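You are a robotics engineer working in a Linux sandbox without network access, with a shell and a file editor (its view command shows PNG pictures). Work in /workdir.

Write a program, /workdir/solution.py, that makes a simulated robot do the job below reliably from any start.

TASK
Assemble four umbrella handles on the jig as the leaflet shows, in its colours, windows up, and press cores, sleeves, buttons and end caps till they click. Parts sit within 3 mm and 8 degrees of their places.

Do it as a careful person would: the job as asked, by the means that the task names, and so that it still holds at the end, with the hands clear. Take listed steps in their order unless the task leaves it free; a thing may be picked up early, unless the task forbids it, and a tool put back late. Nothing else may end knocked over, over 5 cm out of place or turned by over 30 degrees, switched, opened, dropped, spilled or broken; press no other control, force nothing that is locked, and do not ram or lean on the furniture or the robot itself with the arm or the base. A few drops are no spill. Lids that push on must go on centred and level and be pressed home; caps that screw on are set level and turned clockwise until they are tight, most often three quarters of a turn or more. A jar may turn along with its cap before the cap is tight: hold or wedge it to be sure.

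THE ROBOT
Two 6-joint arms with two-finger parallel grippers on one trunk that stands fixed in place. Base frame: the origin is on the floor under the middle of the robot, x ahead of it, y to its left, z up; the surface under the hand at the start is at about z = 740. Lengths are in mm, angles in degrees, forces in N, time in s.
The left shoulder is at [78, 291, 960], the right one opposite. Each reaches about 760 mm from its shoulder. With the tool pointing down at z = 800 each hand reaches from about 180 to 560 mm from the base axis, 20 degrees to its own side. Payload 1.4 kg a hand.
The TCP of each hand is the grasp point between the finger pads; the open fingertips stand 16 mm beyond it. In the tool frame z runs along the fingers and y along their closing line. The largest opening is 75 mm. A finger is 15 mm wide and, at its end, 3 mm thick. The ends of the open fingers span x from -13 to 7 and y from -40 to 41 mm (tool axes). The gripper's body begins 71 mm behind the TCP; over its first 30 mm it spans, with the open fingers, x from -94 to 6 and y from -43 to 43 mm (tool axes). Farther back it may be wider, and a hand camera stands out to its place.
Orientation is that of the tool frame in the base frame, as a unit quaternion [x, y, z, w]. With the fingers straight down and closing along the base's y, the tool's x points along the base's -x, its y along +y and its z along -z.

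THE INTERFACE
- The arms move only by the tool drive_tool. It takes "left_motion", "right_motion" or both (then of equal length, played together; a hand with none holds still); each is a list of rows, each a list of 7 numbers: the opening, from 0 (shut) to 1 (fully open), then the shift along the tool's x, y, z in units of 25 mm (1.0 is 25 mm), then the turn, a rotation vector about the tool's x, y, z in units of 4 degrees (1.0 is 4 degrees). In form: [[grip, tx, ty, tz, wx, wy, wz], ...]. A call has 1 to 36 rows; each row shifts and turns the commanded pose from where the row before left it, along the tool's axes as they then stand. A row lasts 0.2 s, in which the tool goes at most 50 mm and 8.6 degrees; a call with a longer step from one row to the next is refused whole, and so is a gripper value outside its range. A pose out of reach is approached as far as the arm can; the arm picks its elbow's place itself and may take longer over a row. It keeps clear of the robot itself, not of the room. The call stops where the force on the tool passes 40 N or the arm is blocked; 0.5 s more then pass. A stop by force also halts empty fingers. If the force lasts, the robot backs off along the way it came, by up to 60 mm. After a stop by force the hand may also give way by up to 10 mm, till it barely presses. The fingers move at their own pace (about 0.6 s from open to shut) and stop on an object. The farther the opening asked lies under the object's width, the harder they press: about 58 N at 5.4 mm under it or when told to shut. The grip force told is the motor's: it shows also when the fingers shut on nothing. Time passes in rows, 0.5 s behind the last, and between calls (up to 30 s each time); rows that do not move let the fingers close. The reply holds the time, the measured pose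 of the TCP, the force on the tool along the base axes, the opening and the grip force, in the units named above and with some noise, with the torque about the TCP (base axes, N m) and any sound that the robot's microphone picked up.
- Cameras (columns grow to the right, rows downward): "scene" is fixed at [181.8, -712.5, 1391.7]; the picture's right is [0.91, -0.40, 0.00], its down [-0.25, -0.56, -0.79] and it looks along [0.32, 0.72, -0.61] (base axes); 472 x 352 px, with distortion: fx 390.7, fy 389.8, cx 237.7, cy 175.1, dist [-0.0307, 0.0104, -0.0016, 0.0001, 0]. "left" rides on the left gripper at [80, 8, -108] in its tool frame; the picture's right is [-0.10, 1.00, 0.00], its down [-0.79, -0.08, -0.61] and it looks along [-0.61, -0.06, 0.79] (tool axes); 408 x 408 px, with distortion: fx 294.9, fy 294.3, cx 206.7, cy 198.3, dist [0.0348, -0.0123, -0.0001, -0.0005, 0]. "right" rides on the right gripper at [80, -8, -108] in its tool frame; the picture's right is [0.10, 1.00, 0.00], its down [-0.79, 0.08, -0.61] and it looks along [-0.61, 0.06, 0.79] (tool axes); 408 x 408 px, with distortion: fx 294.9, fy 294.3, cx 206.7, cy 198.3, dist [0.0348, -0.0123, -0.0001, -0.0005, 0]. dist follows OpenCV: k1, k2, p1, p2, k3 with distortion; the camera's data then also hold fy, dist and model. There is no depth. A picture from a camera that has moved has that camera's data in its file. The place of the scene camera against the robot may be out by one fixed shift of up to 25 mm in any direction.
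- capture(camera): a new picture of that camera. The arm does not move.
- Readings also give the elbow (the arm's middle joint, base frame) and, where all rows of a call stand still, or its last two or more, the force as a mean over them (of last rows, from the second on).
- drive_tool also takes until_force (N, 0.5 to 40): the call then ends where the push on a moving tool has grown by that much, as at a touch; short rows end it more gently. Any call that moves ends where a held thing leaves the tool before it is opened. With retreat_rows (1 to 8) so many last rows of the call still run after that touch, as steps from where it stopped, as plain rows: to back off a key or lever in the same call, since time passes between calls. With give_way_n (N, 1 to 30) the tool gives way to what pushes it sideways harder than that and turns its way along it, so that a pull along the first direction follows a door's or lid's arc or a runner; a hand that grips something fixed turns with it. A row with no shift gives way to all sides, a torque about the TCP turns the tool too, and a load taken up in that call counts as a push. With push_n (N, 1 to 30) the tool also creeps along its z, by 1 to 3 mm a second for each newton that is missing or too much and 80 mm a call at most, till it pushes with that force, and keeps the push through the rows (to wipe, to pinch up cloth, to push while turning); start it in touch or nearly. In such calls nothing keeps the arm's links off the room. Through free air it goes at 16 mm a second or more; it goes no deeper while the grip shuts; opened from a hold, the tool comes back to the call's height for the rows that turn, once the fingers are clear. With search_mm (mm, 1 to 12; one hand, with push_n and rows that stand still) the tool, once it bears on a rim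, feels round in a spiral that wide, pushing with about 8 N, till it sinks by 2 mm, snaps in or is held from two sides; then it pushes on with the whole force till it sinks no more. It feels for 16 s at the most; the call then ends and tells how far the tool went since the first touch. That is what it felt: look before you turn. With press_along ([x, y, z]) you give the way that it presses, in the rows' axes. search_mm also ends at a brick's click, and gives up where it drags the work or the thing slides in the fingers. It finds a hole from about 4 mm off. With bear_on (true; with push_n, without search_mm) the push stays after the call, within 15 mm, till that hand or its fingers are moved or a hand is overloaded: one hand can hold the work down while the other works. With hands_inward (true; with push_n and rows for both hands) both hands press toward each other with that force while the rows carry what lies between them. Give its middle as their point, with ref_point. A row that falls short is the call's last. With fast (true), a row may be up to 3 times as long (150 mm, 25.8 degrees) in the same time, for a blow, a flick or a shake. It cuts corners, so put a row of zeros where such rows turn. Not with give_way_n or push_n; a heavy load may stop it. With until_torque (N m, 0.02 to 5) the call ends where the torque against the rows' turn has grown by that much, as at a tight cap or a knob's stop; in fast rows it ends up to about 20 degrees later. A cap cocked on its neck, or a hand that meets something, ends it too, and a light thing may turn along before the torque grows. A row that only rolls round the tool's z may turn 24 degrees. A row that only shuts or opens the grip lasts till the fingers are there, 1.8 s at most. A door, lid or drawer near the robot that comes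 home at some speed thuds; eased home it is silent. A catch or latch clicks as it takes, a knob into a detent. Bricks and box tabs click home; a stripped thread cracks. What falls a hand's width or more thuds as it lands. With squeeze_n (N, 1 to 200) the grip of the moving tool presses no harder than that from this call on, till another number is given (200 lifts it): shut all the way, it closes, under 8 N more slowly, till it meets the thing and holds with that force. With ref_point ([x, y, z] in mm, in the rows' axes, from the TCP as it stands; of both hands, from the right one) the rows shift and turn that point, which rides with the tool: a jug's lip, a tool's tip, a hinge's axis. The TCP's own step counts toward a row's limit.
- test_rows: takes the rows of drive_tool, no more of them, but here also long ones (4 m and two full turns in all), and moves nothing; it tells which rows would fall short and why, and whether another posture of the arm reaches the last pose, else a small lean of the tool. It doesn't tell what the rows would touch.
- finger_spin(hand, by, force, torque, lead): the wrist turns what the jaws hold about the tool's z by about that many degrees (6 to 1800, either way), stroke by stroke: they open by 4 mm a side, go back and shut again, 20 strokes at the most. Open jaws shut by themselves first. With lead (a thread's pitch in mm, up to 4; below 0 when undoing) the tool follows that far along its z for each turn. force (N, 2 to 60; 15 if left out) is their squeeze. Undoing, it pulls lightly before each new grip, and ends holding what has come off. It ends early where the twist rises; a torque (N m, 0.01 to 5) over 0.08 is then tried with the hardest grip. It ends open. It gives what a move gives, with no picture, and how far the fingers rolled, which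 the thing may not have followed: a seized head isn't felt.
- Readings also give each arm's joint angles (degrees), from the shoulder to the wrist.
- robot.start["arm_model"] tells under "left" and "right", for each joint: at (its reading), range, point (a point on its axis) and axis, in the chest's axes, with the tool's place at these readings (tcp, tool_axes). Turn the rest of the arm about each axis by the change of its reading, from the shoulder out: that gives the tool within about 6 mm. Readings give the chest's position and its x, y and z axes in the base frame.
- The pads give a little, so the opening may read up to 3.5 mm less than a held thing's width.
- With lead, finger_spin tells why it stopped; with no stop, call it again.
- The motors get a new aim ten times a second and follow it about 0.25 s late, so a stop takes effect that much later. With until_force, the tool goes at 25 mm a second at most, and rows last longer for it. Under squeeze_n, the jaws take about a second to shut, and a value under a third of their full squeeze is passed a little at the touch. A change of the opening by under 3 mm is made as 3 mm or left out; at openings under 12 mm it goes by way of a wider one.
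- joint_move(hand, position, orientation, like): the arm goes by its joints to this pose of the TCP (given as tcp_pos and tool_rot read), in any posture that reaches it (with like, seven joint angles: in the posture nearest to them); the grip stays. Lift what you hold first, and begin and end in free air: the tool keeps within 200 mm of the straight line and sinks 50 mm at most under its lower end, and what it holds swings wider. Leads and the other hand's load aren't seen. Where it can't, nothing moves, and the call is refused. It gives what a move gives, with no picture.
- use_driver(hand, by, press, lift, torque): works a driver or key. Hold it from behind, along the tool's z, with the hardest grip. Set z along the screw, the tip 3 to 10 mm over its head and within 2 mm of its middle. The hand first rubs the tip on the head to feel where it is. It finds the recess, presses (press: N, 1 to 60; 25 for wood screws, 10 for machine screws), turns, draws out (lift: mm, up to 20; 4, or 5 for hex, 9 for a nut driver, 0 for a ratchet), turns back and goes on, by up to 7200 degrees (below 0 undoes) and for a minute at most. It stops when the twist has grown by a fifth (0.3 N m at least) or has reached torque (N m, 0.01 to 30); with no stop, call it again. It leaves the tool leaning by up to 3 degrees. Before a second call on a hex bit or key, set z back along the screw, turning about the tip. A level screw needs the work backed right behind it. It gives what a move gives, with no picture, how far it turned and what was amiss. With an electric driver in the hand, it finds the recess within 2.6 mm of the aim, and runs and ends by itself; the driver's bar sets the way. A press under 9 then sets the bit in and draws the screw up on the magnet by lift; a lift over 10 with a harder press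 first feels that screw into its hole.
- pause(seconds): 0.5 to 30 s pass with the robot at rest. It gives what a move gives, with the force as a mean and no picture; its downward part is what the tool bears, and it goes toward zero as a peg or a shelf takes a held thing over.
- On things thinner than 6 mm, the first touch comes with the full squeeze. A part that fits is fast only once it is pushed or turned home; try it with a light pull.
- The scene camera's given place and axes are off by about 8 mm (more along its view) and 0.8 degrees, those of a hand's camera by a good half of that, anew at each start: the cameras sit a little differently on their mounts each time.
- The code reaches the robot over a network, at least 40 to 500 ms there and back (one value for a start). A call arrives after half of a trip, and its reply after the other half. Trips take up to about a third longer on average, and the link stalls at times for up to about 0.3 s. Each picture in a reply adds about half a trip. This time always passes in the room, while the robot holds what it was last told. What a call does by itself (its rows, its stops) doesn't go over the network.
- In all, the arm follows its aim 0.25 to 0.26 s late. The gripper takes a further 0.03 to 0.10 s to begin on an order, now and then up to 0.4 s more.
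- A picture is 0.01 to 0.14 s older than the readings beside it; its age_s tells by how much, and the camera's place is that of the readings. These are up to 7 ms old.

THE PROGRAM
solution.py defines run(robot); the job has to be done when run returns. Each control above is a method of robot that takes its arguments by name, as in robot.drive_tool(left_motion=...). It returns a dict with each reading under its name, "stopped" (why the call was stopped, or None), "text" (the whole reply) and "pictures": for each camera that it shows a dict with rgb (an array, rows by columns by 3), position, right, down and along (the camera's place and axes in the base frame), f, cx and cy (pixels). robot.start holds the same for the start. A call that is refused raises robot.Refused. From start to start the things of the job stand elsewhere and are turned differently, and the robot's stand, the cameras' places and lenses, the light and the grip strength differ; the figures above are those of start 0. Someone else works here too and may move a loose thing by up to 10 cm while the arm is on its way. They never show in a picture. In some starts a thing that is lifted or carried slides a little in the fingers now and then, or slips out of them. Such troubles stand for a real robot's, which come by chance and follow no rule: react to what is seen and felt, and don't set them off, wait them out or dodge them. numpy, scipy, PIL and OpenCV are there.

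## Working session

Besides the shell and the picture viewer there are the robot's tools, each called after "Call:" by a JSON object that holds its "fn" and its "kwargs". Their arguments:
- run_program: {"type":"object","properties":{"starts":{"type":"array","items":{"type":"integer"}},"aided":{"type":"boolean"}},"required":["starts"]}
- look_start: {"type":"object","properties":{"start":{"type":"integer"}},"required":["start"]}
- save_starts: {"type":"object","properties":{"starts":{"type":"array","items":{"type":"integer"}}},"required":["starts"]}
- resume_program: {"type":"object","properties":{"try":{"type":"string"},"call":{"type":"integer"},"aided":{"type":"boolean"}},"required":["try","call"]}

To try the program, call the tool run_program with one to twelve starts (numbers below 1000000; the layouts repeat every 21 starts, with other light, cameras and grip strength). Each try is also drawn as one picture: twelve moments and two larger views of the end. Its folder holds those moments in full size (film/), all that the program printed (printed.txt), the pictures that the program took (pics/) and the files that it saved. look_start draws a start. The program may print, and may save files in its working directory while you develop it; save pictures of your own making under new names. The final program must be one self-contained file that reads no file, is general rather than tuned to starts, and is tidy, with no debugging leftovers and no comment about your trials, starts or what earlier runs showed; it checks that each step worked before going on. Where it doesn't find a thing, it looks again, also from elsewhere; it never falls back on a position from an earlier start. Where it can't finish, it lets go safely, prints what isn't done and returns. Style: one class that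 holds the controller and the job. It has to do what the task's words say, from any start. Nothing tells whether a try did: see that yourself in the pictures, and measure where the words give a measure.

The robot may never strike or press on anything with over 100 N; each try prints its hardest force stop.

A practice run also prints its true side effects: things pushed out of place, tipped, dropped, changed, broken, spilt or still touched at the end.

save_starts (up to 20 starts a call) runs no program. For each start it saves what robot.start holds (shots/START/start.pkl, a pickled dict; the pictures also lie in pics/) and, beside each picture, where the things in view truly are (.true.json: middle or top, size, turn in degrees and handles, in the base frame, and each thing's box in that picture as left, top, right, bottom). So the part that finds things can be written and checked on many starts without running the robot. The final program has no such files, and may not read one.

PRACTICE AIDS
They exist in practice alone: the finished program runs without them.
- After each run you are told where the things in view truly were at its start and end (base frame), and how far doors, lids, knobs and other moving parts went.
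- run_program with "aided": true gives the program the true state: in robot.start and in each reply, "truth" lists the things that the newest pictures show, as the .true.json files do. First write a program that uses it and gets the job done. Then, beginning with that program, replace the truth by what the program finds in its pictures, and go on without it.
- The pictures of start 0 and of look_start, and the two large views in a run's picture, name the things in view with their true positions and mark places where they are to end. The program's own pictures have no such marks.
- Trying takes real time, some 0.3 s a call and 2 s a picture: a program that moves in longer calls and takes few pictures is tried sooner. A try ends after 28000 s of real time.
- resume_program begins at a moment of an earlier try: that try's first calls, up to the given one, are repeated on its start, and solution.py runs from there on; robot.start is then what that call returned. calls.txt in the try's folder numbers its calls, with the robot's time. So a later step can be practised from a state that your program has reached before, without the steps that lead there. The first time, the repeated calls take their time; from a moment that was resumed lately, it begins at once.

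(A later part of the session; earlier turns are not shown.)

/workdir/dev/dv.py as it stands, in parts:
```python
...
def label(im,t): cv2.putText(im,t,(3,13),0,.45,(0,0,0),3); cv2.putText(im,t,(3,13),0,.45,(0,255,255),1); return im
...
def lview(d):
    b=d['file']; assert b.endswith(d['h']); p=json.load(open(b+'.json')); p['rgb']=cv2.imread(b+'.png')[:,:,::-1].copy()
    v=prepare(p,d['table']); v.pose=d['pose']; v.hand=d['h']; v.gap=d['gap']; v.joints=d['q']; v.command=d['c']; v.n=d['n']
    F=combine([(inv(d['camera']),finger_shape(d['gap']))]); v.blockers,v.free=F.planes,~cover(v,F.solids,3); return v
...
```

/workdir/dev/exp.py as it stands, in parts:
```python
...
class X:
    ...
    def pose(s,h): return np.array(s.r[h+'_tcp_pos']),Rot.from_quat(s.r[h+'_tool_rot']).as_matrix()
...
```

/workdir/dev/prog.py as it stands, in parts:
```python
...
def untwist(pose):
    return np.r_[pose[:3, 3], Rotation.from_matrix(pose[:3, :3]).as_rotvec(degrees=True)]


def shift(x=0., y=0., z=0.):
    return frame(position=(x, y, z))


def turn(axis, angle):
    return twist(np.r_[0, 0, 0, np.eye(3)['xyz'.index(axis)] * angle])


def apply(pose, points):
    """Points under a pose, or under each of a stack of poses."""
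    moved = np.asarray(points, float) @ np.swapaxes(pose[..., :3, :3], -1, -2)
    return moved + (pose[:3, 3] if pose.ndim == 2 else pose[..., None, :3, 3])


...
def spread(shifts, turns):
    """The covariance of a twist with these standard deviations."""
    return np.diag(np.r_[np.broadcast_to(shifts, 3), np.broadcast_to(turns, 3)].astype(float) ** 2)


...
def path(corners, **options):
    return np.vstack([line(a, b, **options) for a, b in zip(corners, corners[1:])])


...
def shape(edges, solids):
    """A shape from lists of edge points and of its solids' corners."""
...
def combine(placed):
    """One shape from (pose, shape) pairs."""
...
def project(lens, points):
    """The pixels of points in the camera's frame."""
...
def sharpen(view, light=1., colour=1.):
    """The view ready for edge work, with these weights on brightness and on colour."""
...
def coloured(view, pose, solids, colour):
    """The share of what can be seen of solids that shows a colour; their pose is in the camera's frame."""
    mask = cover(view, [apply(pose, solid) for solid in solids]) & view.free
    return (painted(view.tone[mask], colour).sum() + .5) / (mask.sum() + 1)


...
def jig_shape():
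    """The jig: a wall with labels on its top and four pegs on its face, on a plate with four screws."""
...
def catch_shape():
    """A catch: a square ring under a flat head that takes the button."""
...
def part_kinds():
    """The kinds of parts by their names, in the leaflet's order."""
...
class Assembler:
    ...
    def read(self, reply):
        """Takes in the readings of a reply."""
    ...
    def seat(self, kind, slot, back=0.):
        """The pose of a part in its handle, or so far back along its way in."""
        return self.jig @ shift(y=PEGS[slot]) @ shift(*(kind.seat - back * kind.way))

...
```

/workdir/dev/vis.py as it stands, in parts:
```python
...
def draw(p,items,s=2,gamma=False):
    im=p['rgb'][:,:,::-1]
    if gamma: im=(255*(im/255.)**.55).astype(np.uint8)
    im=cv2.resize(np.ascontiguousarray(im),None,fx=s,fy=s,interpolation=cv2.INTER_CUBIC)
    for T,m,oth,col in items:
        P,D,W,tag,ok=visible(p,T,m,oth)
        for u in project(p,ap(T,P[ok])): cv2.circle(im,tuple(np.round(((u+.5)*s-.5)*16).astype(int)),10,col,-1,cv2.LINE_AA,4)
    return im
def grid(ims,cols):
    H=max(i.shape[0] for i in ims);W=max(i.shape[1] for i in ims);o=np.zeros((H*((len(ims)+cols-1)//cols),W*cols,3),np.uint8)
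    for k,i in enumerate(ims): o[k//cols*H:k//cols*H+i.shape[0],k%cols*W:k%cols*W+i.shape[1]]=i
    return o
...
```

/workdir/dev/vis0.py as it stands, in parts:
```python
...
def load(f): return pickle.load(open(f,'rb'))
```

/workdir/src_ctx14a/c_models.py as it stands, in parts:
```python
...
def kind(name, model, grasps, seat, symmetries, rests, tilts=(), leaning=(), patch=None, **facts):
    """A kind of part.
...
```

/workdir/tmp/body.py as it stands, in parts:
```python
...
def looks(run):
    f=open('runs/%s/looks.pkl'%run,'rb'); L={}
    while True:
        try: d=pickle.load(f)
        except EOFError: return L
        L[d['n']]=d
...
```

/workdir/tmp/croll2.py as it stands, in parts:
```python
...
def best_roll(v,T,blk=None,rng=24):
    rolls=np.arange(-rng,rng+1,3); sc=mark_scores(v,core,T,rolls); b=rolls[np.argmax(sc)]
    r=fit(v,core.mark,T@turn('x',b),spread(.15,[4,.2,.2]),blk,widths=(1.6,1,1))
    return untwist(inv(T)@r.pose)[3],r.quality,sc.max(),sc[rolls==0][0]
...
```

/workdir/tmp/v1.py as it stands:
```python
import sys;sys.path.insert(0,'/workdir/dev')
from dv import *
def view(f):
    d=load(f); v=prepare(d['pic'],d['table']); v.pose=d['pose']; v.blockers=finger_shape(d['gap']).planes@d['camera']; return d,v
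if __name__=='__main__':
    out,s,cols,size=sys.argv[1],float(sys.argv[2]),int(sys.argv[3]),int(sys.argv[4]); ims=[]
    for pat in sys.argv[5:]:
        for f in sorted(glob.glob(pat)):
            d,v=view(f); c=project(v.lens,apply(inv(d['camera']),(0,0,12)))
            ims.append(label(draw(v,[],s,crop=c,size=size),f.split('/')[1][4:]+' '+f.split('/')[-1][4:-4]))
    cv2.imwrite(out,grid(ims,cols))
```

```bash
cd /workdir && python - <<'E'
import sys; sys.path.insert(0,'/workdir/tmp')
from v1 import *
L=looks('041',102); ims=[]
for d in L:
    if d['tag']=='jig' and d['held']=='button':
        p=(inv(d['jig'])@d['pose']@inv(d['camera'])@d['grip'])[:3,3]
        if abs(p[0]+30)<20 and abs(40-p[1])<8 and len(ims)<4:
            v=lview(d); ims.append(label(draw(v,[],2,crop=project(v.lens,apply(inv(d['pose'])@d['jig'],(-30,40,19))),size=300),str(d['n'])))
cv2.imwrite('tmp/o.png',grid(ims,4))
E
```

```text
(no output)
```

View /workdir/tmp/o.png

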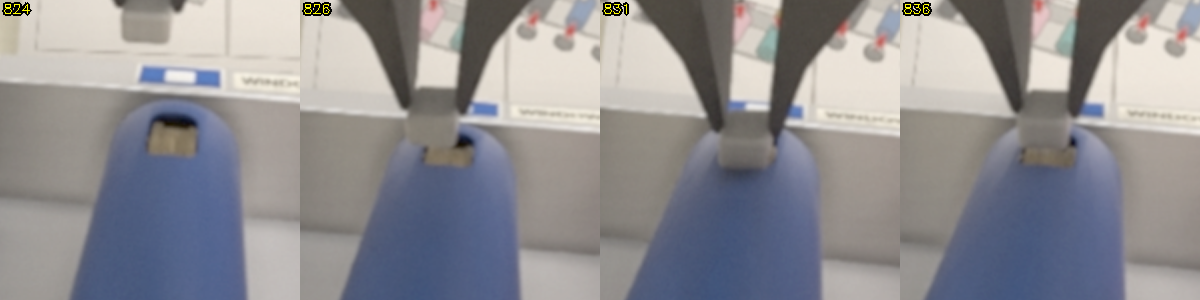

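```bash
cd /workdir && cat > tmp/cr11.py <<'E'
from v1 import *
import re
rows=pickle.load(open('tmp/cr.pkl','rb')); R=[]
for r in rows:
    if np.ptp(r[3])>3 or abs(r[3][0])>8: continue
    B=open('runs/%s_start%s/out.txt'%r[:2]).read().split('\n== ')
    c=[sum(b.count('slide') for b in B if b.startswith('%s %d'%(k,r[2]))) for k in ('catch','sleeve','button')]
    R.append([abs(np.mean(r[3])),*c,sum(b.count('poke') for b in B if b.startswith('button %d'%r[2]))])
R=np.array(R)
for lo,hi in ((0,.7),(.7,1.4),(1.4,2.2),(2.2,3),(3,6)):
    m=(R[:,0]>lo)&(R[:,0]<=hi); print(lo,hi,m.sum(),R[m,1:].mean(0),np.median(R[m,1:],axis=0))
print(R[R[:,0]>2.6])
E
python tmp/cr11.py
```

```text
0 0.7 83 [3.47 6.75 3.35 1.1 ] [3. 7. 3. 1.]
0.7 1.4 59 [2.95 7.36 3.31 1.08] [2. 7. 3. 1.]
1.4 2.2 33 [2.85 6.85 3.91 1.3 ] [2. 6. 3. 1.]
2.2 3 21 [3.52 6.86 7.62 1.33] [3. 6. 3. 1.]
3 6 9 [ 5.11 43.56  3.    0.89] [5. 6. 3. 1.]
[[  2.69   5.     6.     3.     1.  ]
 [  2.84   3.     5.     3.     1.  ]
 [  2.85   2.    11.     4.     1.  ]
 [  2.98   5.    11.    93.     4.  ]
 [  3.07   2.     6.     3.     1.  ]
 [  4.26  10.     4.     3.     1.  ]
 [  3.19   7.    10.     3.     1.  ]
 [  3.16   2.     6.     3.     1.  ]
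 [  3.91   4.     6.     3.     1.  ]
 [  2.88   2.     9.     3.     1.  ]
 [  2.85   3.     8.     6.     3.  ]
 [  2.79   4.     6.     3.     1.  ]
 [  3.24   5.     4.     3.     1.  ]
 [  3.89   8.     7.     6.     1.  ]
 [  4.01   6.   343.     0.     0.  ]
 [  2.65   5.     6.     3.     1.  ]
 [  3.45   2.     6.     3.     1.  ]]
```

```bash
cd /workdir && cat > tmp/cc2.py <<'E'
from v1 import *
rows=pickle.load(open('tmp/cc.pkl','rb')); K=part_kinds(); kind=K['catch']; R=[]
for run,st,slot,d,last,T in rows:
    view=lview(d); seat=d['jig']@shift(-29.85,PEGS[slot],4.2); sharp=sharpen(view,*kind.contrast)
    core=combine([(np.eye(4),jig_shape()),(shift(-41.8,PEGS[slot]),K['core'].shape)]).planes@inv(inv(view.pose)@d['jig'])
    H=[(h,0) for h in (0,3,6,9,12)]+[(h,r) for h in (7,11) for r in (-35,-18,18,35)]
    F=[fit(sharp,kind.shape,inv(view.pose)@seat@shift(z=h)@turn('x',r),spread([.5,.7,1.5],[2+3*(r!=0),2,2]),core) for h,r in H]
    b=int(np.argmax([f.quality for f in F])); f=F[b]; P=untwist(inv(seat)@view.pose@f.pose)
    q0=max(x.quality for x in F if (inv(seat)@view.pose@x.pose)[2,3]<2.5) if any((inv(seat)@view.pose@x.pose)[2,3]<2.5 for x in F) else 0
    q1=max(x.quality for x in F if (inv(seat)@view.pose@x.pose)[2,3]>2.5)
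    R.append([f.quality,q0-q1,coloured(view,f.pose,kind.patch[-1:],'beige'),P[2],P[3]])
    if st=='638' and slot==0 or q0-q1<.1 or P[2]>2: print(run,st,slot,d['n'],T,np.array(R[-1]),np.array([x.quality for x in F]))
R=np.array(R); print(np.percentile(R,[0,1.5,5,50,95,98.5,100],axis=0))
from croll2 import best_roll
E=[]
for dd in sorted(glob.glob('runs/0[4-6]*_start*/looks.pkl')):
    run,s=dd.split('/')[1].split('_start'); seen=set()
    for d in looks(run,s):
        if d['tag']=='jig' and d['held']=='catch':
            p=(inv(d['jig'])@d['pose']@inv(d['camera'])@d['grip'])[:3,3]; slot=int(np.argmin(abs(PEGS-p[1])))
            if abs(p[0]+30)<14 and abs(PEGS[slot]-p[1])<12 and p[2]>41 and slot not in seen:
                seen.add(slot); v=lview(d); G=inv(d['pose'])@d['jig']@shift(-41.8,PEGS[slot],0); B=catch_shape().planes@inv(inv(d['camera'])@d['grip'])
                f=fit(sharpen(v,4),K['core'].shape.mark,G,spread(.15,[3,.2,.2]),B,widths=(2.5,1.6,1,1))
                E.append((best_roll(sharpen(v),G,B)[0],untwist(inv(G)@f.pose)[3],f.quality,f.support))
E=np.array(E); print(len(E),np.percentile(np.c_[E,E[:,1]-E[:,0]],[0,2,10,50,90,98,100],axis=0)); print(E[abs(E[:,:2]).max(1)>3.3])
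E
time python tmp/cc2.py
```

```text
028 67 3 453 (0.0, 1) [ 0.57  0.09  0.82 -0.28 -1.08] [0.57 0.47 0.34 0.34 0.32 0.27 0.2  0.23 0.22 0.3  0.16 0.17 0.17]
028 76 2 479 (0.0, 1) [0.73 0.09 0.82 0.9  0.89] [0.73 0.64 0.61 0.42 0.41 0.32 0.21 0.24 0.26 0.24 0.29 0.24 0.25]
028 77 1 359 (0.0, 1) [0.47 0.08 0.8  0.38 0.69] [0.47 0.39 0.32 0.3  0.22 0.2  0.22 0.18 0.28 0.23 0.19 0.15 0.28]
032 69 1 334 (0.0, 1) [ 0.54  0.02  0.86  2.36 -0.65] [0.53 0.54 0.52 0.34 0.35 0.17 0.3  0.15 0.33 0.18 0.26 0.18 0.3 ]
041 85 2 408 (0.0, 1) [ 0.4   0.08  0.55 -0.    0.86] [0.4  0.38 0.31 0.26 0.26 0.24 0.18 0.19 0.18 0.22 0.15 0.2  0.2 ]
041 85 3 447 (0.0, 0) [ 0.46  0.09  0.75 -0.15  0.23] [0.46 0.38 0.37 0.26 0.25 0.17 0.17 0.22 0.19 0.24 0.18 0.18 0.19]
041 94 2 487 (0.0, 1) [ 0.57  0.08  0.74 -0.27  0.34] [0.57 0.5  0.42 0.4  0.23 0.2  0.2  0.23 0.31 0.27 0.19 0.2  0.26]
041 95 0 374 (0.0, 5) [ 0.36  0.08  0.7  -0.22 -0.35] [0.36 0.25 0.29 0.22 0.22 0.17 0.25 0.23 0.2  0.2  0.19 0.11 0.21]
048 211 1 425 (0.0, 3) [ 0.44  0.08  0.83 -0.09  1.99] [0.44 0.31 0.29 0.33 0.23 0.21 0.29 0.28 0.22 0.25 0.23 0.18 0.35]
065 638 0 340 (10.0, 33) [  0.4   -0.09   0.85  10.34 -31.57] [0.31 0.32 0.25 0.27 0.36 0.37 0.23 0.33 0.18 0.4  0.29 0.24 0.26]
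065 638 0 347 (10.0, 33) [  0.35  -0.07   0.79   6.84 -32.25] [0.28 0.17 0.23 0.25 0.34 0.35 0.26 0.29 0.2  0.35 0.2  0.19 0.24]
065 638 0 354 (10.0, 33) [  0.41  -0.08   0.77  10.3  -31.73] [0.33 0.31 0.21 0.23 0.31 0.35 0.21 0.28 0.25 0.41 0.23 0.21 0.26]
[[  0.35  -0.09   0.47  -0.8  -32.25]
 [  0.41   0.07   0.58  -0.74  -2.32]
 [  0.49   0.1    0.66  -0.65  -1.36]
 [  0.66   0.24   0.8    0.01   0.46]
 [  0.76   0.38   0.88   1.26   1.68]
 [  0.78   0.41   0.89   1.93   2.06]
 [  0.82   0.44   0.9   10.34   2.14]]
157 [[ -4.3   -3.58   0.29  10.31 -17.85]
 [ -1.81  -1.34   0.65  22.05  -0.84]
 [ -0.22  -0.27   0.7   24.77  -0.51]
 [  0.73   0.6    0.78  27.6   -0.06]
 [  2.41   2.01   0.84  29.83   0.16]
 [  3.89   2.87   0.88  31.28   0.59]
 [ 14.27   3.83   0.9   31.93   0.83]]
[[ 4.32  3.83  0.84 29.98]
 [ 3.41  2.4   0.67 23.87]
 [ 4.08  3.38  0.81 28.67]
 [ 3.96  3.41  0.85 30.25]
 [-4.3  -3.5   0.74 26.37]
 [14.27 -3.58  0.29 10.31]]
real	0m38.450s
user	0m37.391s
sys	0m0.422s
```

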